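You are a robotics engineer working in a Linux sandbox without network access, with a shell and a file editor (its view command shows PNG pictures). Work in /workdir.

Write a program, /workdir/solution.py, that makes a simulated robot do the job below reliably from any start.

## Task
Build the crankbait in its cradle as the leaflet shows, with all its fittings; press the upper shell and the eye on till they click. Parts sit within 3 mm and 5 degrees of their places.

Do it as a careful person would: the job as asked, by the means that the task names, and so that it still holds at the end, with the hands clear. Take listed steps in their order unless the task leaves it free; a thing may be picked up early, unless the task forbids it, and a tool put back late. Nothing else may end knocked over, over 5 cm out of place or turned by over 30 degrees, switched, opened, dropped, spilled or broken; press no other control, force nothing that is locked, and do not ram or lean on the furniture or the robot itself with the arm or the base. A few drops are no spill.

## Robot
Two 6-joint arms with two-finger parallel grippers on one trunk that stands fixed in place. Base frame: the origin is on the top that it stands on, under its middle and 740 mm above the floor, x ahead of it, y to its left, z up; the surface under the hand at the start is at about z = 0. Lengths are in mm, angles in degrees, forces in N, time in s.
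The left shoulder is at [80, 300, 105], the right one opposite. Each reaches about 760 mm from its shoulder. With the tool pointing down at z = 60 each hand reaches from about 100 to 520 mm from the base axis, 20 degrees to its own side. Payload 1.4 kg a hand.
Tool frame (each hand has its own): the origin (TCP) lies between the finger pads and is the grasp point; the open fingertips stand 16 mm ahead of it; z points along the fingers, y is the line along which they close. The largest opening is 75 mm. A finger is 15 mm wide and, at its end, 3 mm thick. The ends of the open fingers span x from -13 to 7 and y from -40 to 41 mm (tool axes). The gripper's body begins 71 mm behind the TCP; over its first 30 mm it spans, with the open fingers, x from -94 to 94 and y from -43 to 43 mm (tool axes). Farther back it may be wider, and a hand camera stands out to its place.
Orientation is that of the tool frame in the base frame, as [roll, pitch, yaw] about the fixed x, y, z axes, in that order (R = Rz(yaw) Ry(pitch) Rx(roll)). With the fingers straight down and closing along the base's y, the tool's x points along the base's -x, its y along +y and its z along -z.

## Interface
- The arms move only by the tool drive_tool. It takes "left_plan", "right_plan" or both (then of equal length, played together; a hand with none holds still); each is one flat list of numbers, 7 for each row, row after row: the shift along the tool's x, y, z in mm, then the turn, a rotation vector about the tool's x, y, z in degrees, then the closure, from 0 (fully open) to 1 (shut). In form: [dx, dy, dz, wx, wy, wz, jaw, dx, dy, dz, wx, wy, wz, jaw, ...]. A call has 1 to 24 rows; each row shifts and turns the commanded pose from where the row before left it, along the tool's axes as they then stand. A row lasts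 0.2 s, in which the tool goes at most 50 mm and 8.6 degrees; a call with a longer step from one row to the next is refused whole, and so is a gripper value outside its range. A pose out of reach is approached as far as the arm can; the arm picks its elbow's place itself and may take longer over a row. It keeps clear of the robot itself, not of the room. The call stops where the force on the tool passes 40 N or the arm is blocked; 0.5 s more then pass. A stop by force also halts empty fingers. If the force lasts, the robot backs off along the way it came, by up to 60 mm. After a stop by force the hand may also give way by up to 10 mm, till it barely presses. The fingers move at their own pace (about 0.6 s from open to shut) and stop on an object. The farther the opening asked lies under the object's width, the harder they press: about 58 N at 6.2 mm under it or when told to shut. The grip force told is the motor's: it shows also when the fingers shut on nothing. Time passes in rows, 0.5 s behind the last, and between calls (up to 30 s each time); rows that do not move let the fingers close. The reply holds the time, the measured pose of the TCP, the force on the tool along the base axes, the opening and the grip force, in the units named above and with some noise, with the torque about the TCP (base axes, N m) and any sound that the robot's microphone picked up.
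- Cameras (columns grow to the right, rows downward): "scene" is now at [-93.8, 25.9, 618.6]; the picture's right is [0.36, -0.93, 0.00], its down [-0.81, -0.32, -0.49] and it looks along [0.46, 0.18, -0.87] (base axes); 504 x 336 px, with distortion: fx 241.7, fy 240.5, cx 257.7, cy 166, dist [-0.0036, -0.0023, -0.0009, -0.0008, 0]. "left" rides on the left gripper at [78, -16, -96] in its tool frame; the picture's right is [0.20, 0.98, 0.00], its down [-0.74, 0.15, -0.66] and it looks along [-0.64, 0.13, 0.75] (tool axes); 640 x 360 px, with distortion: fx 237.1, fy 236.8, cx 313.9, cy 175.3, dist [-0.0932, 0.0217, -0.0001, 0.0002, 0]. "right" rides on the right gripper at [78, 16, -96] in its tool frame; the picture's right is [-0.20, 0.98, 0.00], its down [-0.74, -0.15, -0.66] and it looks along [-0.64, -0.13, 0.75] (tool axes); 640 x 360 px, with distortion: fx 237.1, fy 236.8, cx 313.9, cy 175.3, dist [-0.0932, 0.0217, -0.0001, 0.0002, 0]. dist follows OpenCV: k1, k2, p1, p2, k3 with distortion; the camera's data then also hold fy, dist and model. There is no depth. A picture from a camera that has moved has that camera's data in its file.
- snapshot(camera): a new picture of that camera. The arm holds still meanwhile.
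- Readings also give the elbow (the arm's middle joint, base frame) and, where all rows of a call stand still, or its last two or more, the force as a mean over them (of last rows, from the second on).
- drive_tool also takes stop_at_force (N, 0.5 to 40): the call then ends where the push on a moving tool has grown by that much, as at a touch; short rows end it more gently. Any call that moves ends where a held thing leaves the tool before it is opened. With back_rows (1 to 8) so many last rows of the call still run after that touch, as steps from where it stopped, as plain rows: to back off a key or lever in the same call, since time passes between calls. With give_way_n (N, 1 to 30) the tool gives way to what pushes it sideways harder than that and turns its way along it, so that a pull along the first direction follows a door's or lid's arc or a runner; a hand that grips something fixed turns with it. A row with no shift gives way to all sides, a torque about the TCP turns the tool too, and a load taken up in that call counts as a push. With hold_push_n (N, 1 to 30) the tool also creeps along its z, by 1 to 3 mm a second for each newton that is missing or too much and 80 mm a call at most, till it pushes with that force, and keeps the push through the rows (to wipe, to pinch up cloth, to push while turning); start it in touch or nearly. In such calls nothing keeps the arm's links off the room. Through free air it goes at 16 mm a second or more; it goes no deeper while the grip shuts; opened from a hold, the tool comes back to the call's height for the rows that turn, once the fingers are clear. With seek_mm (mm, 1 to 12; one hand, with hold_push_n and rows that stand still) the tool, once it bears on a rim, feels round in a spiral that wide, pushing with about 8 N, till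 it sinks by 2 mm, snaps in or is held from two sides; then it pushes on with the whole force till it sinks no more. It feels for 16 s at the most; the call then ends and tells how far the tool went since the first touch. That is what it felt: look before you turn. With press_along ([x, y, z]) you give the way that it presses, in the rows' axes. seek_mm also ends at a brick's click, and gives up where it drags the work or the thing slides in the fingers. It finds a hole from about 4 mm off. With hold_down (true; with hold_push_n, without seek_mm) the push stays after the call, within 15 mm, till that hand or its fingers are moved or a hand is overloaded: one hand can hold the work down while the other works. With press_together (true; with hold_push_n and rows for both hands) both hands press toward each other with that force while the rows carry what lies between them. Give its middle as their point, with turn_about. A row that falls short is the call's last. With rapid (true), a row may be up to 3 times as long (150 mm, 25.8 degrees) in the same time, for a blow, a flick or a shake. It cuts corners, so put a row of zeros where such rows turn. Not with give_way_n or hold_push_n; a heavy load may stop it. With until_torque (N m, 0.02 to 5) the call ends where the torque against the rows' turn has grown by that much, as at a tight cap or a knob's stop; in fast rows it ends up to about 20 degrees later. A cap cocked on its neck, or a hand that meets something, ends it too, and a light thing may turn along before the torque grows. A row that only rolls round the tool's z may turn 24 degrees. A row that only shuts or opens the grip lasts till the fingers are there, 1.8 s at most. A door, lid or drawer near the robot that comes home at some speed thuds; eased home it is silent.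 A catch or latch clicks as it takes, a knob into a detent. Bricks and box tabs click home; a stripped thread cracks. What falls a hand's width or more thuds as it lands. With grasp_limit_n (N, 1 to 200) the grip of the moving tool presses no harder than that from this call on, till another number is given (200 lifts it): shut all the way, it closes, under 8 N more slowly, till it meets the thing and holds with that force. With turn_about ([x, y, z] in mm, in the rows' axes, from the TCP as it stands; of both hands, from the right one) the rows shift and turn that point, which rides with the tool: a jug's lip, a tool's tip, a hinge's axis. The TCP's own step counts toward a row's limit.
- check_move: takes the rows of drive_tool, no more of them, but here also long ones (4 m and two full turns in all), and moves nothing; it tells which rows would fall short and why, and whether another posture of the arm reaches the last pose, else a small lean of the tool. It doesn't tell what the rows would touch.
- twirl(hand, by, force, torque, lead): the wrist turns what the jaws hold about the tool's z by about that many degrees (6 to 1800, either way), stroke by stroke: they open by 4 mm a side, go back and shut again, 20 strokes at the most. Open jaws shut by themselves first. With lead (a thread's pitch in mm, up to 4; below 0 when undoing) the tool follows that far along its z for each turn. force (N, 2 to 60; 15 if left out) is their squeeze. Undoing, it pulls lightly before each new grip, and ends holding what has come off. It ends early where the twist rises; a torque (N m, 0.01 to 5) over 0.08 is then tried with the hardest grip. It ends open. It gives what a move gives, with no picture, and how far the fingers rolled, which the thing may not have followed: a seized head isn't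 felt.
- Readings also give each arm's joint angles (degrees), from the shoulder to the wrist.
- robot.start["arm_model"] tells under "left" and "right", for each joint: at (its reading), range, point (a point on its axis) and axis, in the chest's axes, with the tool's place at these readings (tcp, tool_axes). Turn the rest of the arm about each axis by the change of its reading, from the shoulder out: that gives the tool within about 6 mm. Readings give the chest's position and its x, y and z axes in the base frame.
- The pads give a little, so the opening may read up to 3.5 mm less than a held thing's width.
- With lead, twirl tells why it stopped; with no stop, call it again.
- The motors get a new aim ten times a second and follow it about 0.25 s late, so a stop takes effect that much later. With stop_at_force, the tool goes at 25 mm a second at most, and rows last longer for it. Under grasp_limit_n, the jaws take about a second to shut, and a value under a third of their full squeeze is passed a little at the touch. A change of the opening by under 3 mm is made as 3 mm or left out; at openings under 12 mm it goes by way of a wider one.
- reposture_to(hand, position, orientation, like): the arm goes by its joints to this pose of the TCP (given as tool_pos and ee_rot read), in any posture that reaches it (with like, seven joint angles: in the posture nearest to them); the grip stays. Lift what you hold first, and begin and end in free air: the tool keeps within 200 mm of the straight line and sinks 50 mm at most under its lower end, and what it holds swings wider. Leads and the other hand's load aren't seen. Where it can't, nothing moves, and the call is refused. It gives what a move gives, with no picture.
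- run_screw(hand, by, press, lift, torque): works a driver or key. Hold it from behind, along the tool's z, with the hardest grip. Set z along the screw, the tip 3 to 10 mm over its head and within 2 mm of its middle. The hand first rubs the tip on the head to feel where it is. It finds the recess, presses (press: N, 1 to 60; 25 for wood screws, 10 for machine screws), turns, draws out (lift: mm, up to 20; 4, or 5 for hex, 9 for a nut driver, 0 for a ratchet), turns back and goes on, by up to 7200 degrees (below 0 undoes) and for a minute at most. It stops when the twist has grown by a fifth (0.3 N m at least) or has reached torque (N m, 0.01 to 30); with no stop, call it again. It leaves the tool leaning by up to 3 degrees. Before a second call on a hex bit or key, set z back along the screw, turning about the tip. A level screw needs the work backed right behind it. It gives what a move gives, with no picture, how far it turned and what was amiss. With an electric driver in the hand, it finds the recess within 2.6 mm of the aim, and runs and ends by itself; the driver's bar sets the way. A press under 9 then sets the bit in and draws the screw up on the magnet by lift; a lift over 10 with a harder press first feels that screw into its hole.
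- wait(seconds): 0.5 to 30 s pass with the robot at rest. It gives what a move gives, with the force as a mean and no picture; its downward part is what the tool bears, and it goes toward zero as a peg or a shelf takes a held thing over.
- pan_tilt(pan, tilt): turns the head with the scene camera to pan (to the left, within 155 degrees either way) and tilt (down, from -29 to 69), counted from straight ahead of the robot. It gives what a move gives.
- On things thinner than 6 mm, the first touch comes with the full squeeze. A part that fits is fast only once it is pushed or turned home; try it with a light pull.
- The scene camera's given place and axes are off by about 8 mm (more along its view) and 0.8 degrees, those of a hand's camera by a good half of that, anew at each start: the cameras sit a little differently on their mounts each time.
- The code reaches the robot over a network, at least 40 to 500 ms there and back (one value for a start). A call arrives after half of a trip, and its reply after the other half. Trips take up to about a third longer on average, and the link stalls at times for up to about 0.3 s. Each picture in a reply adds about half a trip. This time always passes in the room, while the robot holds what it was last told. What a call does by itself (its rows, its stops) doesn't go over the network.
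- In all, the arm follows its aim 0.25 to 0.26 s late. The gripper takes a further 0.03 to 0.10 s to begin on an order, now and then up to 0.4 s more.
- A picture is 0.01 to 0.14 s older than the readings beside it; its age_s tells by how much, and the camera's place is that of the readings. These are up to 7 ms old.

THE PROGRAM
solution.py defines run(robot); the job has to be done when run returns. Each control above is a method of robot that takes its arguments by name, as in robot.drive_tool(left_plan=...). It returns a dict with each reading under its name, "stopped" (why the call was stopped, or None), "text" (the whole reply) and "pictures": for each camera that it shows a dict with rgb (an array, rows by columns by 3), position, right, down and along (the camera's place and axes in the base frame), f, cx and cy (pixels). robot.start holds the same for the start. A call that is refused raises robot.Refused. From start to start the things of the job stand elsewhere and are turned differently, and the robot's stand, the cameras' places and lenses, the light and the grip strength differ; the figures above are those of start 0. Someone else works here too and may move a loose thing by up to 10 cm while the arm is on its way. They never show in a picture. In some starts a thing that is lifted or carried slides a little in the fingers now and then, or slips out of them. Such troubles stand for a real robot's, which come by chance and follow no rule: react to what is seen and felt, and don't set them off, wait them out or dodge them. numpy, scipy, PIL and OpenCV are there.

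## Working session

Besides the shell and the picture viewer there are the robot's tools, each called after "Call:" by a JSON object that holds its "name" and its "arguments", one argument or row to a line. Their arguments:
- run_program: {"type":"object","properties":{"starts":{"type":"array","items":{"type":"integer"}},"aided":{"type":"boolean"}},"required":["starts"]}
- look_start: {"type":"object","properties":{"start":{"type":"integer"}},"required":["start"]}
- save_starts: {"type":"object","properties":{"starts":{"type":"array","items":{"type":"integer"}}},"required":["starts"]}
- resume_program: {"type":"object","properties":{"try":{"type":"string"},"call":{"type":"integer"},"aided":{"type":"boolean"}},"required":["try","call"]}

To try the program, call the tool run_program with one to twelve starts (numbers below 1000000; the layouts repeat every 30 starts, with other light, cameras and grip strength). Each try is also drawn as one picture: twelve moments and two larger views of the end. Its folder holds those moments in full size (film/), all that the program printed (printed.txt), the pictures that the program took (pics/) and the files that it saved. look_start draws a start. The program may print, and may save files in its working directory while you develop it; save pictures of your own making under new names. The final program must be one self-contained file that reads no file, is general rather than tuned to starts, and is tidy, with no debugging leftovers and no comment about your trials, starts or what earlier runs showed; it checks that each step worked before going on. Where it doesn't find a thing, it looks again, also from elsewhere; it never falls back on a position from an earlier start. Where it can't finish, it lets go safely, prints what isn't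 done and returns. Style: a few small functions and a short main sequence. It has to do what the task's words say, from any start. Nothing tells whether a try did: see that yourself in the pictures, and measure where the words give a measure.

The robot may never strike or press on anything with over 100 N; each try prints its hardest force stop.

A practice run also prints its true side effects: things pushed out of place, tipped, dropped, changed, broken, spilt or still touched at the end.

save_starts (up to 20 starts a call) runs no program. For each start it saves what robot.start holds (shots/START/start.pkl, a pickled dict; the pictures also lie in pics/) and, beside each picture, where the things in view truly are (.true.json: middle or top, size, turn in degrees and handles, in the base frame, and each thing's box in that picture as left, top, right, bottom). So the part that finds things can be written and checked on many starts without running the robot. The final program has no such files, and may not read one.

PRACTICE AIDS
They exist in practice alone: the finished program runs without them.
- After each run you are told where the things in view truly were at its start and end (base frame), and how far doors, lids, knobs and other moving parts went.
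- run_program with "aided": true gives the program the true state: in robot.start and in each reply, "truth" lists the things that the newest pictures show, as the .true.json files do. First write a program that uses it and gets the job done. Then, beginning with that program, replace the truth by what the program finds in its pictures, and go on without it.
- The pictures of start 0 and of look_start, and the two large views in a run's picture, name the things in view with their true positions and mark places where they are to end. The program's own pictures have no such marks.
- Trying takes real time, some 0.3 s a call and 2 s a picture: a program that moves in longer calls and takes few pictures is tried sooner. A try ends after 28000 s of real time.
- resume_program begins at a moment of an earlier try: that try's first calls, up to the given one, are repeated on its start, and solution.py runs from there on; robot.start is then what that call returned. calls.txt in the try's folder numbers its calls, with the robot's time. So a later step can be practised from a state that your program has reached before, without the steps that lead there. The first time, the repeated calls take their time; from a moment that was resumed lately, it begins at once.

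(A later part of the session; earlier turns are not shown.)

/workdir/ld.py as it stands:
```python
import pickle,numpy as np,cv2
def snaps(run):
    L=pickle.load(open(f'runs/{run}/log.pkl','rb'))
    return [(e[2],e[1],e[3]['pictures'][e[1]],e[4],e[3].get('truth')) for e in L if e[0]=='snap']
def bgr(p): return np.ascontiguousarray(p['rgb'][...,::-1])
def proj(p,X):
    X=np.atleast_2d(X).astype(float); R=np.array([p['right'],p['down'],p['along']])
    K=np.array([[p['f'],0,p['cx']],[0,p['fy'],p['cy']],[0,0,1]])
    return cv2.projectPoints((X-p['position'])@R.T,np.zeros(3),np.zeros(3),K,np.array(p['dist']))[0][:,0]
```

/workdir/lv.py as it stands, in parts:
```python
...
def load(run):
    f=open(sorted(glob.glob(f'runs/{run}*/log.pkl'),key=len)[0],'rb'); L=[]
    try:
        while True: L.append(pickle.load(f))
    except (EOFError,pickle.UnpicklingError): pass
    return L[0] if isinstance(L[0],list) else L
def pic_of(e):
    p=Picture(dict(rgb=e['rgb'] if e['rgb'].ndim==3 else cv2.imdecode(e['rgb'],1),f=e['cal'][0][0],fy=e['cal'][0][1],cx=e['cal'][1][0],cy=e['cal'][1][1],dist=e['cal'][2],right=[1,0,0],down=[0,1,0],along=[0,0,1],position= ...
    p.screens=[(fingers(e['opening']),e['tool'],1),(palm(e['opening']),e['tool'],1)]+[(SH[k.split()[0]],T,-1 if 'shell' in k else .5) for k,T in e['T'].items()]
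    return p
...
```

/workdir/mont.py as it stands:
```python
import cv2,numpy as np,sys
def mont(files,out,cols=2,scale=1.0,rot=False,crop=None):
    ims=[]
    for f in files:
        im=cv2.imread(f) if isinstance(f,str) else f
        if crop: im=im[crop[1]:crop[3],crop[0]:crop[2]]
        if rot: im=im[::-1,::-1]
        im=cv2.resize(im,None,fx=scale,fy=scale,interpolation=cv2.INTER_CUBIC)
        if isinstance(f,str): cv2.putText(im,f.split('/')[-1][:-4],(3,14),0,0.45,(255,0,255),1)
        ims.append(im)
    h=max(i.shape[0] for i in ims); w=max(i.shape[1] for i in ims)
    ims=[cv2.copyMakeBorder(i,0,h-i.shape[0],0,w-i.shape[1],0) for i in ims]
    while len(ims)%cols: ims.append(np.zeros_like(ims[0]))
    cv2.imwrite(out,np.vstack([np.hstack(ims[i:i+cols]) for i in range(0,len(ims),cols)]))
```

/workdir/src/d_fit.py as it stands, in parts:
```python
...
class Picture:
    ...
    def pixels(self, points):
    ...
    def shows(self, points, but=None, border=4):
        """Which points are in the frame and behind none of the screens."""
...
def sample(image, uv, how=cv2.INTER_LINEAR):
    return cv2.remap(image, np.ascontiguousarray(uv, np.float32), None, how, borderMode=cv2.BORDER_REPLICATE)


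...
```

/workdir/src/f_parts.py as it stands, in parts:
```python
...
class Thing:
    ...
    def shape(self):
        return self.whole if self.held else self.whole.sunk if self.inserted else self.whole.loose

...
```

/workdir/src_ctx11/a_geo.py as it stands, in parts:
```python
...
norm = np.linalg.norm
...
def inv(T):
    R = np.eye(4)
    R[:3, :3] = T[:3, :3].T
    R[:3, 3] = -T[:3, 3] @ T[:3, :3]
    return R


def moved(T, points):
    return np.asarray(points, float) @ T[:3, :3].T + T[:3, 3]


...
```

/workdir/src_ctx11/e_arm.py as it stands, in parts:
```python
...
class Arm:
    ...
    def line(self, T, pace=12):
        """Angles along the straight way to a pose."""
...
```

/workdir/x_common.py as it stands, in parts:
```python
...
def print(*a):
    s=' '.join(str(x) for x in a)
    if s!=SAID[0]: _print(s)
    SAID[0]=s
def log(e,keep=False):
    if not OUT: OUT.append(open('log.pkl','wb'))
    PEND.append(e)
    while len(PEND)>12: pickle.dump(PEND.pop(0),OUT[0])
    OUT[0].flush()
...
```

View /workdir/v/b.png

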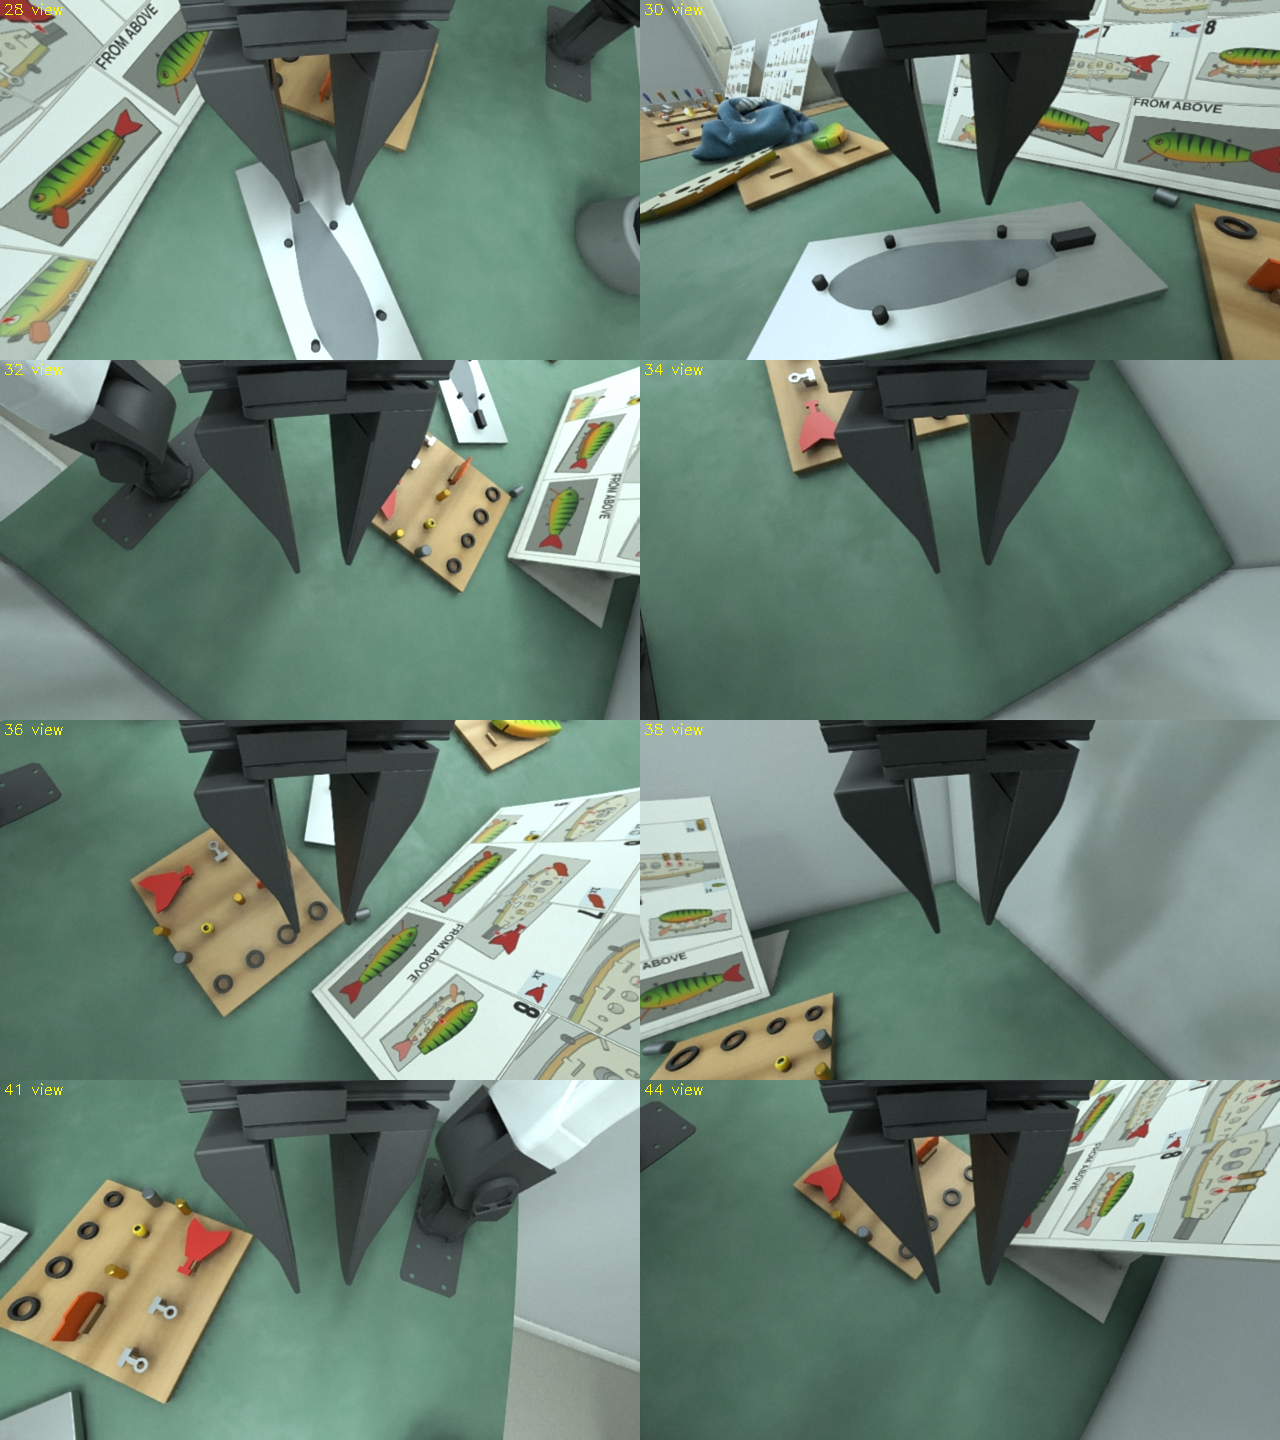

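```bash
cd /workdir; sed -n 60,80p dev.py; cat > r3.py <<'EOF'
import json,glob,collections,numpy as np
np.set_printoptions(precision=0,suppress=True,linewidth=200)
for s in range(30):
    T={}
    for f in glob.glob(f'shots/{s}/pics/*.true.json'):
        d=json.load(open(f)); d=d if isinstance(d,list) else d.get('things',d)
        for t in d:
            T.setdefault(t['name'],{})[tuple(np.round(t.get('centre') or t.get('top')))]=t
    if not T: continue
    def g(k): return ' '.join(str(np.array(p[:2])) for n in T if k in n for p in T[n])
    print(s,'cr',g('cradle'),'fb',g('fittings board'),'sb',g('shell board'),'lo',g('lower'),'up',g('upper'),'lf',g('leaflet'),'w',g('weight'),'r',g('rattle'))
print(T.keys())
EOF
python3 r3.py | cut -c1-230
```

```text
    for cam in('scene','left','right'):
        got={}
        for t in json.load(open(f'/workdir/shots/{s}/pics/000_{cam}.true.json'))['things']: got.setdefault(t['name'],[]).append(t)
        for k,v in got.items():
            for t in v:
                if not any(norm(np.subtract(t['centre'],u['centre']))<3 for u in T.get(k,[])): T.setdefault(k,[]).append(t)
    return T
def flatpose(t,z=0): return at(*t['centre'][:2],z,t['yaw'])
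STARTS=[s for s in range(30) if s!=20]
0 cr [301. 139.] fb [364. -99.] sb [348. 464.] lo [231. 495.] up [409. 503.] lf [595. 114.] w [ 384. -183.] [474.  10.] r [368. -96.] [ 345. -185.]
1 cr [360. -94.] fb [ 356. -290.] sb [278. 243.] lo [162. 161.] up [368. 320.] lf [619. -95.] w [ 360. -420.] [ 404. -393.] r [ 455. -332.] [ 387. -288.]
2 cr [316. 188.] fb [ 323. -130.] sb [394. 448.] lo [424. 496.] up [520. 481.] lf [605.  64.] w [ 376. -116.] [ 349. -130.] r [417.  14.] [ 468. -188.]
3 cr [354. -40.] fb [ 374. -250.] sb [264. 216.] lo [149. 185.] up [345. 208.] lf [ 614. -121.] w [ 231. -311.] [ 354. -202.] r [ 450. -390.] [ 441. -253.]
4 cr [291. 218.] fb [ 373. -111.] sb [256. 430.] lo [151. 461.] up [310. 503.] lf [606. 225.] w [474. -43.] [ 442. -145.] r [ 379. -190.] [319. -21.]
5 cr [313. 184.] fb [ 372. -114.] sb [288. 451.] lo [185. 517.] up [377. 463.] lf [606. 213.] w [310.  13.] [471.   8.] r [356. -92.] [ 470. -127.]
6 cr [ 317. -150.] fb [ 372. -401.] sb [267. 154.] lo [138. 102.] up [367. 210.] lf [ 598. -223.] w [ 386. -399.] [ 484. -468.] r [ 351. -392.]
7 cr [277. 186.] fb [ 319. -155.] sb [309. 391.] lo [313. 498.] up [328. 336.] lf [578. 119.] w [ 335. -208.] [ 421. -102.] r [385. -82.]
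8 cr [325. 256.] fb [346. -83.] sb [280. 463.] lo [163. 494.] up [360. 422.] lf [620. 106.] w [383. -67.] [ 343. -182.] r [466. -41.] [230. -77.]
9 cr [290.  66.] fb [ 307. -206.] sb [377. 345.] lo [236. 297.] up [427. 348.] lf [606.  44.] w [ 475. -212.] [ 470. -274.] r [ 398. -287.] [ 336. -194.]
10 cr [329. 202.] fb [306. -40.] sb [250. 478.] lo [126. 475.] up [347. 449.] lf [576. 220.] w [199. -28.] [191.  15.] r [ 426. -112.] [396. -28.]
11 cr [336. 149.] fb [ 339. -112.] sb [399. 461.] lo [270. 478.] up [508. 490.] lf [621. 170.] w [333. -12.] [228. -67.] r [378. -71.] [483. -97.]
12 cr [287. 136.] fb [383. -53.] sb [408. 455.] lo [309. 461.] up [516. 482.] lf [621. 186.] w [ 407. -159.] [483.  15.] r [481. -86.]
13 cr [292. 168.] fb [321. -89.] sb [263. 450.] lo [161. 548.] up [381. 461.] lf [614. 199.] w [ 469. -120.] [479. -45.] r [391. -66.] [214. -15.]
14 cr [310. 149.] fb [301. -88.] sb [331. 431.] lo [221. 475.] up [345. 394.] lf [573. 168.] w [182. -24.] [ 340. -155.] r [191.  34.]
15 cr [382. 142.] fb [ 313. -129.] sb [274. 452.] lo [154. 411.] up [348. 495.] lf [625. 147.] w [ 472. -118.] [428. -85.] r [386. -74.] [ 357. -135.]
16 cr [322. 125.] fb [ 356. -140.] sb [345. 420.] lo [218. 463.] up [463. 452.] lf [605.  81.] w [ 400. -201.] [ 365. -155.] r [ 235. -134.] [ 478. -243.]
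17 cr [ 359. -131.] fb [ 380. -441.] sb [300. 135.] lo [194.  42.] up [394. 127.] lf [ 617. -136.] w [ 479. -434.] [ 419. -428.] r [ 455. -290.]
18 cr [322. 169.] fb [323. -80.] sb [329. 437.] lo  up [366. 510.] lf [606. 167.] w [354. -76.] [472. -64.] r [470. -30.] [ 277. -181.]
19 cr [401. 131.] fb [ 363. -136.] sb [384. 390.] lo [265. 388.] up [490. 431.] lf [629.  60.] w [ 435. -235.] [ 421. -188.] r [234. -43.] [325. -34.]
21 cr [315. 169.] fb [280. -76.] sb [304. 455.] lo [187. 409.] up [371. 402.] lf [587. 164.] w [ 352. -189.] [361.  18.] r [279.  -1.] [390. -92.]
22 cr [334. 160.] fb [291. -53.] sb [342. 483.] lo [279. 396.] up [281. 558.] lf [577. 270.] w [427. -41.] [372. -89.] r [ 323. -133.] [182. -63.]
23 cr [332.  78.] fb [ 330. -102.] sb [292. 452.] lo [233. 475.] up [344. 491.] lf [624. 192.] w [ 473. -130.] [481. -46.] r [231. -14.] [ 456. -192.]
24 cr [322. 142.] fb [256. -90.] sb [273. 420.] lo [177. 282.] up [276. 470.] lf [527.  71.] w [143. -61.] [304. -88.] r [295. -27.] [376. -33.]
25 cr [353. 109.] fb [356. -90.] sb [374. 472.] lo [232. 493.] up [469. 519.] lf [604. 122.] w [ 369. -163.] [472. -15.] r [231. -69.] [419.  10.]
26 cr [276. 199.] fb [288. -84.] sb [331. 415.] lo [257. 358.] up [409. 391.] lf [580. 179.] w [272. -45.] [180. -77.] r [ 272. -163.] [345. -84.]
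27 cr [307. 112.] fb [337. -89.] sb [346. 421.] lo [231. 353.] up [480. 466.] lf [625. 103.] w [383. -14.] [468. -61.] r [ 322. -193.] [369. -50.]
28 cr [303. 110.] fb [ 297. -134.] sb [391. 423.] lo [294. 426.] up [490. 484.] lf [626. 170.] w [ 427. -181.] [ 265. -104.] r [256. -66.] [485. -84.]
29 cr [317. 188.] fb [357. -98.] sb [383. 443.] lo [324. 482.] up [506. 496.] lf [617. 172.] w [390.   6.] [483. -95.] r [236. -31.] [ 348. -107.]
dict_keys(['lure cradle', 'lower lure shell', 'ballast weight', 'rattle capsule', 'hook hanger', 'diving lip', 'tail fin', 'upper lure shell', 'lure eye', 'lure shell board', 'lure fittings board', 'leaflet', 'blue t-shirt'])
```

```bash
cd /workdir; cat src/b_shape.py src/c_models.py
```

```text
# ---------------------------------------------------------------- shapes

def level(outline, z):
    return np.c_[np.array(outline, float), np.full(len(outline), z)]


def closed(outline, z):
    return level([*outline, outline[0]], z)


def prism(outline, low, high):
    return np.vstack([level(outline, low), level(outline, high)])


def box(x0, x1, y0, y1):
    return [(x0, y0), (x1, y0), (x1, y1), (x0, y1)]


def circle(x, y, radius, n=16):
    a = np.arange(n) * 2 * np.pi / n
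    return np.c_[x + radius * np.cos(a), y + radius * np.sin(a)]


def lathe(*rings):
    return np.vstack([level(circle(0, 0, radius, 24), z) for radius, z in rings])


def along(starts, ends, gap):
    """Points about a gap apart on the given segments, with their directions."""
    count = np.maximum(1, np.round(norm(ends - starts, axis=1) / gap)).astype(int)
    k = np.repeat(np.arange(len(count)), count)
    part = (np.arange(len(k)) - (np.cumsum(count) - count)[k] + .5) / count[k]
    return starts[k] + part[:, None] * (ends - starts)[k], unit(ends - starts)[k]


class Shape:
    """Convex solids, and lines drawn on them.

    A tint is the change of colour across an edge, from the inside outward or
    from the left of a line to its right; all zero if it may be any. Supports
    are further solids whose own edges are not looked for. Loose and sunk are the
    shapes that show of it on the table and in its seat.
    """
    blur, least, sure, mirror = 1, 15, .45, False

    def __init__(self, colour, solids, tint=None, lines=(), gap=1., supports=()):
        self.solids, self.supports = [np.array(s, float) for s in solids], list(supports)
        self.faces = [np.unique(ConvexHull(s).equations.round(6), axis=0) for s in self.solids]
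        self.balls = [(s.mean(0), norm(s - s.mean(0), axis=1).max()) for s in self.solids]
        self.colour, self.tint, self.gap, self.loose, self.sunk = colour, tint, gap, self, self
        self.kind = 'steel' if self.blur > 1 else 'brass' if colour is BRASS else 'plain'
        self.bleed = .55 if colour in (GREY, BRASS) and gap < 1 else .15
        inner = np.vstack([s.mean(0) + k * (s - s.mean(0)) for s in self.supports[:1] or self.solids for k in (.75, .45)])
        self.inner = inner[::len(inner) // 50 + 1]
        self.corners = np.vstack(self.solids + self.supports)
        self.middle, self.marks = (self.corners.min(0) + self.corners.max(0)) / 2, []
        for line, line_tint in lines:
            points, ways = along(line[:-1], line[1:], gap)
            self.marks.append((points, ways, np.tile(line_tint, (len(points), 1))))

    def hides(self, eye, points, margin=0., short=.6):
        """Which of the points have this shape between them and the eye."""
        hidden, rays = np.zeros(len(points), bool), points - eye
        length = norm(rays, axis=1)
        for faces, (centre, radius) in zip(self.faces, self.balls):
            toward = centre - eye
            near = toward @ toward - (rays @ toward / length) ** 2 < (radius + 2 * abs(margin)) ** 2
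            if near.any():
                rate = rays[near] @ faces[:, :3].T + 1e-9
                meet = (margin - faces[:, 3] - faces[:, :3] @ eye) / rate
                enter, leave = np.where(rate < 0, meet, 0).max(1), np.where(rate > 0, meet, np.inf).min(1)
                hidden[near] |= enter < np.minimum(leave, 1 - short / length[near])
        return hidden

    def facing(self, up):
        return self

    def edges(self, eye):
        """Points, directions and tints of the edges that show from the eye."""
        found = [(p[k], w[k], t[k]) for p, w, t in self.marks for k in [~self.hides(eye, p)]]
        for solid in self.solids if self.tint is not None else ():
            ahead = unit(solid.mean(0) - eye)
            side = unit(np.cross(ahead, [.31, .53, .79]))
            flat = (solid - eye) @ np.c_[side, np.cross(side, ahead)] / ((solid - eye) @ ahead)[:, None]
            rim = solid[cv2.convexHull(flat.astype(np.float32), returnPoints=False).ravel()]
            points, ways = along(rim, np.roll(rim, -1, 0), self.gap)
            outside = points + .3 * unit(np.cross(points - eye, ways))
            k = ~self.hides(eye, outside, short=-1000)
            found.append((points[k], ways[k], np.tile(self.tint, (k.sum(), 1))))
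        return [np.vstack(column) for column in zip(*found)]


class Steel(Shape):
    """A polished solid: its sides mirror the ground, and only what faces up shows grey, with a soft edge."""
    blur = 2

    def facing(self, up):
        heights = self.corners @ up
        return Shape(self.colour, [self.corners[heights > heights.max() - 4]], self.tint, gap=self.gap)


# ---------------------------------------------------------------- the things

ANY, LIGHTER, DARKER = (0, 0, 0), (1, 1, 1), (-1, -1, -1)
# A colour is a range of log(red / green) and of log(blue / green), both counted from the mat's.
MAT, WOOD = [(-.08, .075), (-.09, .06)], [(.3, .56), (-.36, -.02)]
GREY, CREAM, GREEN = [(.13, .28), (.1, .25)], [(.15, .3), (-.05, .09)], [(-.6, .5), (-1.6, -.38)]
BRASS, YELLOW = [(.1, .8), (-2, -.45)], [(.2, .65), (-2.5, -.5)]
ORANGE, RED = [(.5, 1.4), (-1.4, .05)], [(.75, 2), (-.22, .3)]
COLOURS = [[(-9., 9.), (-9., 9.)], MAT, WOOD, GREY, CREAM, GREEN, BRASS, YELLOW, ORANGE, RED]
FLANK = np.array([(-80, 3), (-77, 8), (-70, 14.5), (-58, 21), (-42, 25.5), (-25, 27), (-5, 26.5),
                  (17, 23.6), (38, 19.6), (58, 15.2), (80, 10)])
OUTLINE = np.vstack([FLANK * (1, -1), FLANK[::-1]])
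POCKETS = [(-30, 2, 7.6), (-7, 2, 7.6), (15, 4, 6.1), (36, 3, 6.1)]
RECESSES = [(-19, -16.9), (24, -12.4)]
SLIT = at(-52.4, -9.3, 0, 225)
SOCKET = (-60.5, 4)
SLAB = prism(box(-90, 90, -100, 100), 0, 12)


def half_width(x):
    return np.interp(x, *FLANK.T)


def belly(x0, x1):
    return [(x, -half_width(x)) for x in (x0, *(x for x in FLANK[:, 0] if x0 < x < x1), x1)]


def lower_shell():
    """Origin in the middle of the flat face; x toward the tail, the belly at -y."""
    rim = [(-80, 3), *belly(-80, -63.5)], [*belly(-60.5, -21.5)]
    for (x, y), end in zip(RECESSES, (21.5, 80)):
        rim[1].extend((x + u, y + v) for u, v in [(-2.5, -3.5), (-8.5, -3.5), (-8.5, 3.5),
                                                  (8.5, 3.5), (8.5, -3.5), (2.5, -3.5)])
        rim[1].extend(belly(x + 2.5, end))
    tail = [(80, 3.5), (71.5, 3.5), (71.5, 7), (64.5, 7)]
    rim[1].extend([*np.array(tail) * (1, -1), *tail[::-1], *FLANK[::-1]])
    slit = moved(SLIT, level([(11, -1.75), (0, -1.75), (0, 1.75), (11, 1.75)], 0))
    lines = [level(r, 0) for r in rim] + [slit] + [closed(circle(*p)[::-1], 0) for p in POCKETS]
    pegs = [prism(circle(x, y, 2.5, 8), 0, 5) for x, y in [(-48, 11), (54, 0)]]
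    return Shape(CREAM, [prism(OUTLINE, -14, 0), *pegs], lines=[(line, (-.6, -.6, -1)) for line in lines], gap=1.5)


def upper_shell():
    """Origin in the middle of the flat face, which lies downward."""
    body = np.vstack([prism(OUTLINE, 0, 7.6), level(OUTLINE * (.996, .972), 11.5), level(OUTLINE * (.96, .885), 14)])
    lines = [(closed(circle(*SOCKET, 6.5, 24), 14), (-.5, 1, -.5))]
    for x in -28 + 18.1 * np.arange(6):
        y = .8 * half_width(x)
        lines += [(level([(x + 3, -6), (x + 1.9, 0), (x + 1.9 + .098 * y, y)], 14), (.3, 1, 0)),
                  (level([(x - 1 - .156 * y, y), (x - 1, 0), (x + 1.1, -6)], 14), (.3, 1, 0))]
    return Shape(GREEN, [body], ANY, lines, gap=2)


def cradle():
    """Origin on the table under the shell's middle."""
    pins = [prism(circle(x, y, 4, 12), 10, 18) for x, y in
            [(-84.5, 0), (-40, 30.5), (-40, -30.5), (48, 22.2), (48, -22.2)]]
    lines = [(closed(box(-112, 135.5, -49, 49), 10), (-1, 0, -.6)), (closed(OUTLINE, 10), ANY)]
    return Shape(GREY, [*pins, prism(box(80.7, 111, -5, 5), 10, 21)], LIGHTER, lines, 2.5,
                 [prism(box(-113, 137, -50, 50), 0, 10)])


def board():
    """The board of the fittings; origin on the table under its middle."""
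    rings = [prism(circle(x, 70, radius, 24), 12.3, 16.4) for x, radius in [(-68, 12), (-22, 12), (24, 10.5), (68, 10.5)]]
    rails = prism(box(-67, -37, 0, 12), 12, 18)
    return Shape(WOOD, rings, (1, .5, 0), [(closed(box(-89.5, 89.5, -99.5, 99.5), 11.7), (-1, 0, 0))], 2.5, [SLAB, rails])


def hanger():
    """Origin under the middle of the T head; the ring lies toward -y."""
    turns = np.radians(np.linspace(-19, -341, 18))
    ring = np.c_[6.1 * np.sin(turns), 6.1 * np.cos(turns) - 17.5]
    rim = [*ring, (2, -3), (8, -3), (8, 3), (-8, 3), (-8, -3), (-2, -3)]
    solids = [prism(p, 0, 2.5) for p in (box(-8, 8, -3, 3), box(-2, 2, -13, 0), ring)]
    lines = closed(rim, 2.5), closed(circle(0, -17.5, 3.5)[::-1], 2.5)
    shape = Shape(GREY, solids, lines=[(line, ANY) for line in lines], gap=.7)
    shape.least, shape.sure, shape.mirror = 80, .56, True
    return shape


def fin():
    """Origin under the front of the T head; the blade lies toward +x."""
    blades = [[(17, -side), (17, 8 * side), (45, 22 * side), (59, 22 * side), (49, 0)] for side in (1, -1)]
    return Shape(RED, [prism(p, 0, 3) for p in (box(0, 6, -6.5, 6.5), box(1, 18, -3, 3), *blades)], (-.7, 1, 0))


def lip():
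    """Stands on edge; origin in the middle of the tab's end, the blade toward +x."""
    half = np.array([(15.3, 10.8), (21, 14), (40, 14), (46, 9.8), (48, 0)])
    plates = box(0, 17, -10.8, 10.8), [*half, *half * (1, -1)]
    creases = [(np.array([(x, -1.1, z * side), (x, 1.1, z * side)]), ANY)
               for x, z in [(0, 10.8), *half[1:]] for side in (1, -1)]
    return Shape(ORANGE, [prism(p, -1.4, 1.4)[:, [0, 2, 1]] for p in plates], (-1, 1.2, -.3), 2 * creases)


def eye():
    body = lathe((4.7, 0), (5.9, 2), (6, 4.5), (5.7, 7), (4.3, 8))
    return Shape(YELLOW, [body], (-.2, -.5, 1), [(closed(circle(0, 0, 3.3), 8), (1, 1, 0))], gap=.7)


def slug(radius, colour, tint):
    """A weight or rattle; origin in the middle of its foot."""
    rim = circle(0, 0, radius - 1.15, 24)
    ends = [(closed(rim, 20), (-.5, -.5, -1)), (closed(rim[::-1], 0), (-.5, -.5, -1))] if colour is GREY else []
    shape = Shape(colour, [lathe((radius - 1, 0), (radius, 1), (radius, 19), (radius - 1, 20))], tint, ends, .8)
    shape.loose = Steel(GREY, shape.solids, DARKER, gap=.8) if colour is GREY else shape
    shape.sunk = Shape(colour, [lathe((radius + .6, 10.5), (radius, 19), (radius - 1, 20))], tint, gap=.8)
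    return shape


def fingers(opening):
    """The two fingers, in the tool frame."""
    cuts = [(16, 7, -4.5, 0, 0, 2.8), (-9, 6.4, -27, .8, 1.2, 7.7), (-30, 6.5, -47, 1.6, 2.4, 16.2)]
    solids = []
    for side in (1, -1):
        rings = [[(x, side * (opening / 2 + y), z) for x, y in [(near, a), (near, thick), (far, b), (far, b + 2)]]
                 for z, near, far, a, b, thick in cuts]
        solids += [rings[0] + rings[1], rings[1] + rings[2]]
    return Shape(None, solids, LIGHTER, gap=1.5)


def palm(opening):
    """What of the hand lies behind the fingertips and may stand in a picture."""
    cuts = [(-29, 7, -47, 16.5), (-55, 7, -60, 28), (-75, -4, -60, 28)]
    roots = [[(x, side * (opening / 2 + y), z) for z, near, far, thick in cuts
              for x, y in [(near, 0), (near, thick), (far, 1), (far, 8)]] for side in (1, -1)]
    return Shape(None, [*roots, prism(box(-94, -6, -50, 50), -130, -59)])


LOWER, UPPER, CRADLE, BOARD = lower_shell(), upper_shell(), cradle(), board()
RINGS = Shape(None, BOARD.solids, LIGHTER, gap=2)
HANGER, FIN, LIP, EYE = hanger(), fin(), lip(), eye()
WEIGHT, RATTLE = slug(6.9, GREY, LIGHTER), slug(5.5, BRASS, (-.25, 0, 1))
```

```bash
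cd /workdir; ls runs | tr '\n' ' '; cat > r4.py <<'EOF'
"""top-down mosaics of the first survey"""
from lv import *
G=np.stack(np.mgrid[-100:800:5,-850:800:5],-1); P=np.dstack([G,np.zeros(G.shape[:2])]); ims=[]
for run in sys.argv[1:]:
    L=load(run); acc=np.zeros((*G.shape[:2],3)); W=np.zeros(G.shape[:2])+1e-9
    for e in L:
        if e['kind']=='look' and e['n']<85 and e['tag']=='':
            p=pic_of(e); p.screens=p.screens[:2]; pts=P.reshape(-1,3); uv=p.pixels(pts)
            front=moved(inv(p.camera),pts); ok=p.shows(pts)&(front[:,2]>0)&(norm(front[:,:2],axis=1)<1.9*front[:,2])
            w=(ok/ norm(pts-p.eye,axis=1)**8).reshape(W.shape)*1e20
            acc+=w[...,None]*sample(np.float32(p.rgb),uv.reshape(*W.shape,2)); W+=w
    im=np.uint8(acc/W[...,None])[::-1,::-1,::-1].copy()
    for y in(-400,-500,-600,-700): x=int((795-y)/5); cv2.line(im,(x,0),(x,8),(0,0,255)); cv2.line(im,(x,170),(x,180),(0,0,255))
    cv2.putText(im,run[4:],(3,12),0,.45,(0,255,255),1); ims.append(im); del L
mont(ims,'v/a.png',4)
EOF
python3 r4.py $(ls runs | grep -E '^02[24]_start')
```

```text
002_start1 004_start9 005_start9 006_start9 007_start10 008_start9 009_start9 010_start9 011_start10 011_start4 011_start9 012_start9 013_start9 014_start0 014_start6 015_start0 015_start1 015_start11 015_start14 015_start17 015_start2 015_start21 015_start28 015_start3 015_start5 015_start6 015_start8 016_start3 016_start9 017_start0 017_start1 017_start10 017_start2 017_start4 017_start5 017_start6 017_start7 018_start10 018_start3 019_start0 019_start1 019_start13 019_start15 019_start17 019_start2 019_start21 019_start29 019_start3 019_start5 019_start7 019_start9 020_start9 021_start17 021_start9 022_start1 022_start13 022_start15 022_start21 022_start60 022_start63 022_start65 022_start67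 022_start71 022_start72 022_start84 022_start89 023_start0 023_start1 023_start2 023_start3 023_start5 023_start6 023_start8 023_start9 024_start30 024_start31 024_start32 024_start33 024_start35 024_start37 024_start41 024_start42 024_start43 024_start51 024_start54 024_start59 
```

View /workdir/v/a.png

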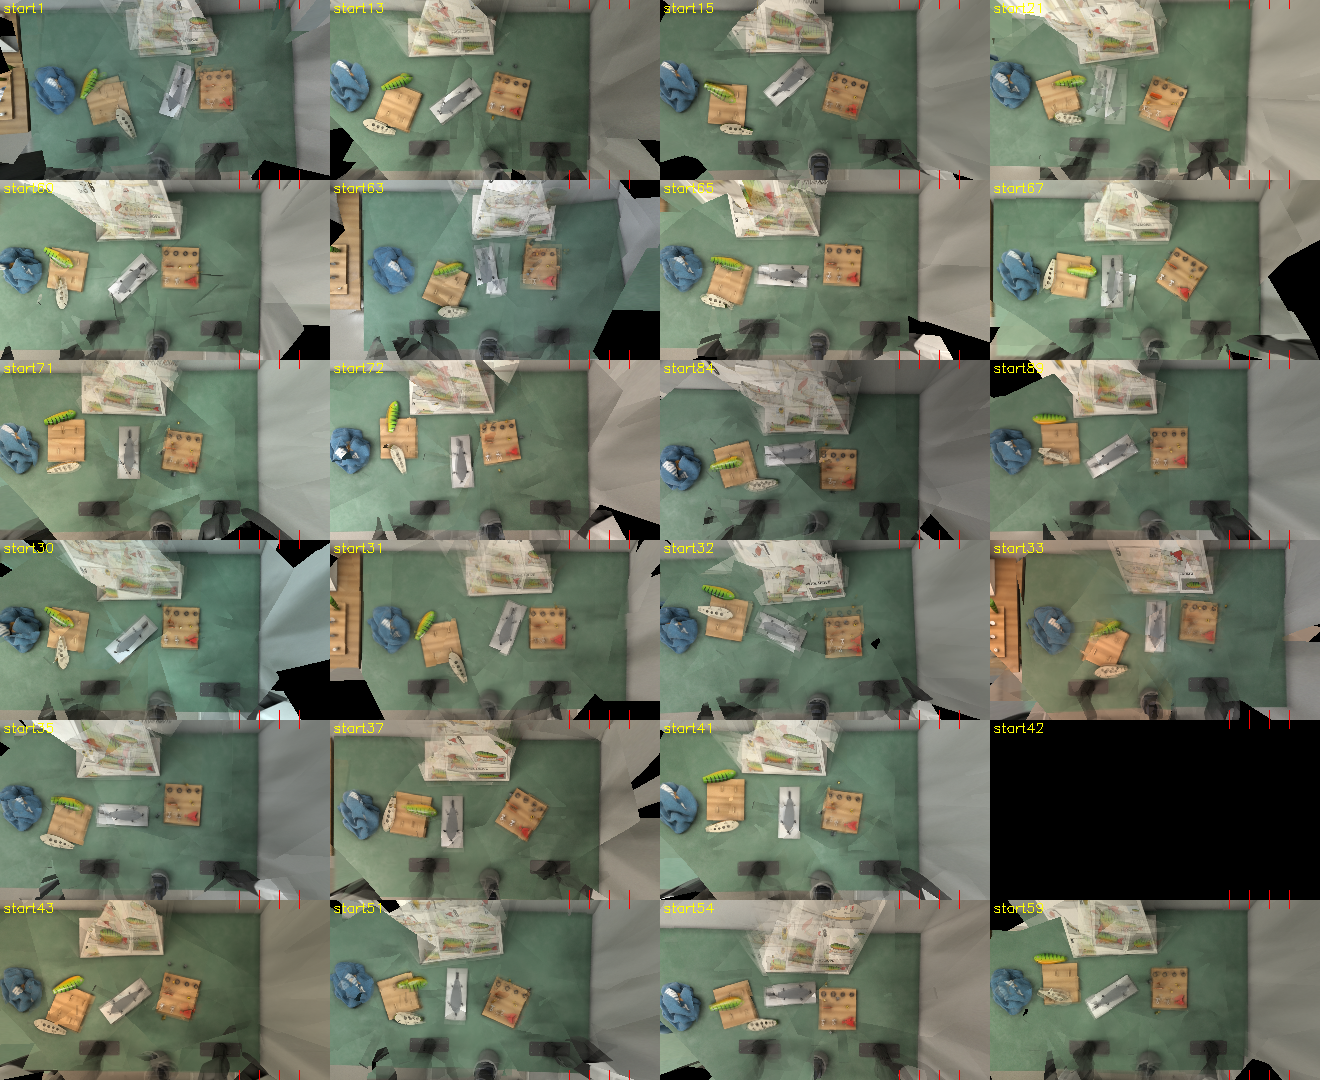

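```bash
cd /workdir; cat > r5.py <<'EOF'
"""mat hue per picture, from geometry"""
from lv import *
from scipy.ndimage import gaussian_filter
def mode(h):
    H,xe,ye=np.histogram2d(h[:,0],h[:,1],bins=[np.arange(-.8,.5,.02),np.arange(-.8,.5,.02)]); H=gaussian_filter(H,1.5); i,j=np.unravel_index(H.argmax(),H.shape); c=np.array([xe[i],ye[j]])+.01
    k=norm(h-c,axis=1)<.07; return np.median(h[k],0),k.mean()
G=np.stack(np.mgrid[130:240:6,-450:150:6],-1).reshape(-1,2); P=np.c_[G,0*G[:,0]]
def hue(rgb):
    r,g,b=cv2.split(np.log(cv2.GaussianBlur(np.float32(rgb),(0,0),.7)+8)); return cv2.merge([r-g,b-g])
for run in sys.argv[1:]:
    L=load(run); out={'left':[],'right':[]}; st={}
    for side in out:
        rgb=L[0]['start']['pictures'][side]['rgb']; h=hue(rgb)[::3,::3][rgb[::3,::3,1]>40]; st[side]=mode(h)
    for e in [e for e in L if e['kind']=='look'][::3]:
        p=pic_of(e); p.screens=p.screens[:2]; front=moved(inv(p.camera),P); ok=p.shows(P)&(front[:,2]>0)&(norm(front[:,:2],axis=1)<1.9*front[:,2])
        if ok.sum()>200:
            h=sample(hue(p.rgb),p.pixels(P[ok])[None])[0]; m,f=mode(h)
            if f>.5: out[e['side']].append(m)
    for side in out:
        o=np.array(out[side]).reshape(-1,2)
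        print(run,side[0],'start',st[side][0],'%.2f'%st[side][1],len(o),*(('med',np.median(o,0),'min',o.min(0),'max',o.max(0)) if len(o) else ()))
    del L
EOF
python3 r5.py $(ls runs | grep -E '^02[24]_start')
```

```text
022_start1 l start [-0.27 -0.11] 0.33 13 med [-0.27 -0.11] min [-0.28 -0.12] max [-0.25 -0.11]
022_start1 r start [-0.21 -0.13] 0.38 63 med [-0.21 -0.13] min [-0.21 -0.14] max [-0.19 -0.12]
022_start13 l start [-0.19 -0.19] 0.42 6 med [-0.18 -0.19] min [-0.19 -0.19] max [-0.17 -0.18]
022_start13 r start [ 0.01 -0.08] 0.46 5 med [-0.18 -0.2 ] min [-0.19 -0.2 ] max [-0.18 -0.2 ]
022_start15 l start [-0.17 -0.18] 0.38 28 med [-0.18 -0.18] min [-0.18 -0.19] max [-0.15 -0.17]
022_start15 r start [-0.19 -0.19] 0.45 9 med [-0.19 -0.2 ] min [-0.19 -0.2 ] max [-0.17 -0.18]
022_start21 l start [ 0.03 -0.11] 0.45 6 med [-0.17 -0.2 ] min [-0.19 -0.21] max [-0.16 -0.19]
022_start21 r start [ 0.04 -0.1 ] 0.51 8 med [-0.16 -0.23] min [-0.16 -0.23] max [-0.15 -0.22]
022_start60 l start [ 0.   -0.09] 0.39 11 med [-0.21 -0.19] min [-0.22 -0.19] max [-0.2  -0.18]
022_start60 r start [ 0.   -0.05] 0.50 15 med [-0.21 -0.17] min [-0.21 -0.18] max [-0.19 -0.16]
022_start63 l start [-0.24 -0.12] 0.37 7 med [-0.23 -0.12] min [-0.25 -0.12] max [-0.22 -0.11]
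022_start63 r start [-0.01 -0.01] 0.46 11 med [-0.23 -0.1 ] min [-0.24 -0.1 ] max [-0.21 -0.08]
022_start65 l start [-0.17 -0.19] 0.38 22 med [-0.18 -0.19] min [-0.19 -0.19] max [-0.16 -0.17]
022_start65 r start [ 0.04 -0.09] 0.46 18 med [-0.15 -0.2 ] min [-0.16 -0.21] max [-0.14 -0.19]
022_start67 l start [ 0.01 -0.11] 0.47 13 med [-0.21 -0.2 ] min [-0.22 -0.21] max [-0.02 -0.08]
022_start67 r start [ 0.04 -0.11] 0.50 31 med [-0.16 -0.22] min [-0.17 -0.23] max [-0.14 -0.21]
022_start71 l start [ 0.06 -0.12] 0.43 28 med [-0.15 -0.23] min [-0.16 -0.24] max [-0.12 -0.21]
022_start71 r start [-0.03 -0.05] 0.50 16 med [-0.23 -0.18] min [-0.25 -0.18] max [-0.22 -0.16]
022_start72 l start [ 0.03 -0.06] 0.43 35 med [-0.19 -0.16] min [-0.2  -0.17] max [-0.16 -0.14]
022_start72 r start [ 0.06 -0.09] 0.50 24 med [-0.13 -0.2 ] min [-0.14 -0.21] max [-0.08 -0.17]
022_start84 l start [ 0.03 -0.06] 0.49 7 med [-0.19 -0.15] min [-0.2  -0.15] max [-0.16 -0.14]
022_start84 r start [ 0.02 -0.05] 0.53 4 med [-0.18 -0.16] min [-0.19 -0.17] max [-0.18 -0.16]
022_start89 l start [ 0.07 -0.1 ] 0.39 41 med [-0.16 -0.2 ] min [-0.16 -0.2 ] max [-0.13 -0.18]
022_start89 r start [-0.01 -0.05] 0.46 12 med [-0.2  -0.16] min [-0.22 -0.17] max [-0.19 -0.15]
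024_start30 l start [-0.19 -0.21] 0.36 36 med [-0.2  -0.21] min [-0.21 -0.22] max [-0.18 -0.2 ]
024_start30 r start [-0.11 -0.02] 0.49 32 med [-0.31 -0.14] min [-0.32 -0.14] max [-0.29 -0.12]
024_start31 l start [-0.17 -0.19] 0.31 36 med [-0.17 -0.2 ] min [-0.18 -0.2 ] max [-0.15 -0.18]
024_start31 r start [ 0.04 -0.09] 0.45 60 med [-0.16 -0.19] min [-0.17 -0.2 ] max [-0.14 -0.17]
024_start32 l start [-0.19 -0.16] 0.35 25 med [-0.2  -0.17] min [-0.2  -0.17] max [-0.18 -0.16]
024_start32 r start [-0.   -0.06] 0.51 24 med [-0.2  -0.16] min [-0.21 -0.18] max [-0.2  -0.16]
024_start33 l start [-0.05 -0.26] 0.41 54 med [-0.05 -0.26] min [-0.06 -0.26] max [-0.03 -0.25]
024_start33 r start [-0.2  -0.15] 0.38 46 med [-0.19 -0.14] min [-0.2  -0.15] max [-0.17 -0.13]
024_start35 l start [-0.19 -0.18] 0.40 33 med [-0.2  -0.18] min [-0.21 -0.18] max [-0.18 -0.17]
024_start35 r start [-0.03 -0.03] 0.48 15 med [-0.23 -0.15] min [-0.23 -0.15] max [-0.2  -0.13]
024_start37 l start [ 0.09 -0.12] 0.43 40 med [-0.14 -0.22] min [-0.14 -0.22] max [-0.1 -0.2]
024_start37 r start [ 0.05 -0.11] 0.46 36 med [-0.15 -0.22] min [-0.16 -0.23] max [-0.12 -0.19]
024_start41 l start [ 0.04 -0.1 ] 0.42 26 med [-0.17 -0.21] min [-0.18 -0.21] max [-0.15 -0.2 ]
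024_start41 r start [-0.01 -0.05] 0.49 22 med [-0.21 -0.16] min [-0.22 -0.17] max [-0.18 -0.14]
024_start42 l start [ 0.05 -0.1 ] 0.42 0
024_start42 r start [ 0.02 -0.09] 0.46 0
024_start43 l start [-0.09 -0.28] 0.42 3 med [-0.09 -0.28] min [-0.1  -0.29] max [-0.08 -0.27]
024_start43 r start [ 0.05 -0.15] 0.45 2 med [-0.14 -0.26] min [-0.14 -0.27] max [-0.14 -0.26]
024_start51 l start [ 0.01 -0.09] 0.44 34 med [-0.2  -0.18] min [-0.22 -0.19] max [-0.18 -0.16]
024_start51 r start [-0.01 -0.06] 0.50 19 med [-0.21 -0.19] min [-0.22 -0.19] max [-0.19 -0.17]
024_start54 l start [ 0.04 -0.08] 0.47 6 med [-0.18 -0.18] min [-0.19 -0.19] max [-0.16 -0.17]
024_start54 r start [ 0.05 -0.09] 0.56 2 med [-0.14 -0.21] min [-0.14 -0.21] max [-0.13 -0.21]
024_start59 l start [-0.19 -0.23] 0.33 43 med [-0.2  -0.23] min [-0.21 -0.23] max [-0.18 -0.22]
024_start59 r start [ 0.01 -0.09] 0.45 11 med [-0.19 -0.2 ] min [-0.19 -0.2 ] max [-0.17 -0.19]
```

```bash
cd /workdir; python3 lv.py 024_start54 58 100 c | cut -c1-200 | head -70; head -5 runs/022_start84/printed.txt | cut -c1-300
```

```text
     #58 drive_tool left 5 t 118.3 [346.0, 365.7, 182.4] F [2.3, 0.4, 1.6] open 25.0 0.1 
#59  view<survey<take_stock l tip [351.6 364.9 170.8] o25.0 F1.6 c 
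     #60 drive_tool left 14 t 124.6 [224.9, -79.2, 149.4] F [-0.6, -0.7, 0.5] open 25.0 0.1 
#61  view<landmark<take_stock l tip [219.2 -87.  133.6] o25.0 F0.5 c 
     #62 drive_tool left 15 t 147.3 [191.3, 252.8, 79.4] F [-0.2, -0.9, 0.0] open 25.0 0.0 
#63 lower shell view<examine<find l tip [192.4 253.9  61.4] o25.0 F0.0 c fit [178.4 283.3  13.7] y-84.4 t0.3 s1.00 n369 true [177, 282, 10] y-83 t0
     #64 drive_tool left 6 t 150.6 [268.0, 318.2, 81.7] F [0.3, -0.1, 0.1] open 25.0 0.1 
#65 lower shell view<examine<find l tip [270.4 312.4  66. ] o25.0 F0.1 cb fit [177.7 281.6  12.9] y-84.5 t0.2 s0.98 n456 true [177, 282, 10] y-83 t0
     #66 drive_tool left 1 t 160.0 [269.2, 318.3, 82.7] F [-0.6, -0.1, -0.9] open 0.0 31.3 
     #67 drive_tool left 19 t 164.6 [216.8, 271.9, 56.4] F [2.6, 1.7, 1.2] open 0.0 31.6 
     #68 drive_tool left 13 t 167.9 [216.3, 274.0, 38.1] F [-0.2, 0.1, -1.1] open 0.0 31.0 
     #69 drive_tool left 6 t 169.8 [214.3, 273.4, 17.4] F [1.5, 0.1, -1.1] open 0.0 31.1 
     #70 drive_tool left 7 t 171.8 [216.3, 272.5, 53.0] F [1.1, 0.3, 0.1] open 0.0 31.8 
     #71 drive_tool left 5 t 174.0 [176.1, 281.2, 111.7] F [-1.8, -0.3, -1.9] open 0.0 31.4 
#72 lower shell view<examine<find l tip [178.4 284.7  94.1] o0.0 F-1.9 c fit [178.3 283.7  13.6] y-84.4 t0.2 s0.99 n482 true [177, 282, 10] y-83 t0
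     #73 drive_tool left 13 t 178.4 [255.4, 338.7, 86.2] F [-1.1, -1.5, -1.7] open 0.0 30.8 
#74 lower shell view<examine<find l tip [253.6 337.8  69.4] o0.0 F-1.7  fit [178.6 283.6  13.3] y-84.1 t0.2 s1.00 n418 true [177, 282, 10] y-83 t0
     #75 drive_tool left 1 t 187.1 [255.7, 339.1, 86.4] F [-0.1, -0.8, -0.1] open 0.0 31.1 
     #76 drive_tool left 22 t 192.3 [214.4, 278.1, 53.8] F [-0.1, 0.3, 0.5] open 0.0 31.5 
     #77 drive_tool left 13 t 195.6 [214.8, 278.7, 36.4] F [1.2, 0.3, 0.9] open 0.0 31.1 
     #78 drive_tool left 6 t 197.6 [211.8, 280.3, 16.3] F [1.4, -1.9, 0.3] open 0.0 31.0 
     #79 drive_tool left 7 t 199.7 [213.8, 279.6, 52.8] F [-0.3, 1.1, 0.2] open 0.0 31.5 
     #80 drive_tool left 4 t 201.7 [188.2, 254.6, 76.3] F [0.5, -0.1, -0.4] open 0.0 31.1 
#81 lower shell view<examine<find l tip [189.4 255.2  57. ] o0.0 F-0.4 c fit [178.7 282.9  12.4] y-84.4 t0.3 s1.00 n386 true [177, 282, 10] y-83 t0
     #82 drive_tool left 7 t 204.7 [273.3, 295.1, 81.8] F [-0.7, 0.2, -1.8] open 0.0 31.1 
#83 lower shell view<examine<find l tip [274.4 288.   66.7] o0.0 F-1.8 c fit [177.  281.4  13.4] y-84.3 t0.2 s0.98 n458 true [177, 282, 10] y-83 t0
     #84 drive_tool left 1 t 211.4 [273.9, 295.2, 82.3] F [0.3, -0.7, -1.2] open 0.0 31.2 
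     #85 drive_tool left 24 t 217.0 [213.9, 275.3, 58.6] F [0.2, 1.0, 0.3] open 0.0 30.5 
     #86 drive_tool left 1 t 217.9 [216.5, 276.2, 55.9] F [2.1, -0.8, 1.0] open 0.0 30.8 
     #87 drive_tool left 13 t 221.2 [217.9, 278.2, 37.8] F [1.0, -0.3, -0.1] open 0.0 30.3 
     #88 drive_tool left 6 t 223.1 [215.4, 278.0, 18.2] F [0.7, -0.2, -0.2] open 0.0 30.8 
     #89 drive_tool left 7 t 225.2 [216.5, 278.2, 53.9] F [1.2, -0.6, 0.0] open 0.0 31.2 
     #90 drive_tool left 9 t 228.0 [174.2, 281.7, 112.0] F [-1.1, 0.9, -0.3] open 0.0 31.1 
#91 lower shell view<examine<find l tip [176.6 285.1  94. ] o0.0 F-0.3 c fit [178.7 283.6  13.3] y-84.5 t0.3 s1.00 n482 true [177, 282, 10] y-83 t0
     #92 drive_tool left 13 t 232.2 [256.7, 339.2, 85.9] F [0.1, -1.1, -0.4] open 0.0 30.7 
#93 lower shell view<examine<find l tip [254.8 338.9  69.3] o0.0 F-0.4  fit [178.5 283.6  13.2] y-84.1 t0.0 s1.00 n419 true [177, 282, 10] y-83 t0
     #94 drive_tool left 1 t 238.8 [256.8, 340.3, 86.1] F [-0.6, -0.5, 0.2] open 0.0 31.8 
     #95 drive_tool left 24 t 244.4 [213.9, 282.7, 58.4] F [-0.1, -0.1, 1.0] open 0.0 31.7 
     #96 drive_tool left 1 t 245.2 [216.1, 280.5, 58.0] F [0.3, 1.1, 0.0] open 0.0 31.6 
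     #97 drive_tool left 13 t 248.5 [215.3, 281.3, 40.6] F [-1.8, 1.6, -0.2] open 0.0 31.7 
     #98 drive_tool left 7 t 250.5 [213.8, 281.4, 20.0] F [0.2, 0.1, -0.5] open 0.0 31.1 
     #99 drive_tool left 7 t 252.6 [215.7, 280.3, 55.2] F [1.7, -1.1, -0.2] open 0.0 30.9 
     #100 drive_tool left 7 t 255.2 [175.3, 285.3, 111.1] F [0.3, -0.5, -1.4] open 0.0 31.3 
#61 lower shell; the right arm was stopped on its way; trying again
the fingers missed the lower shell; trying again
the right arm was stopped on its way; trying again
Stopped: the lower shell would not go in. Not done: lower shell, weight 1, weight 2, rattle 1, rattle 2, hanger 1, hanger 2, lip, fin, upper shell, eye
#178 cpu 149 rss ['291']
```

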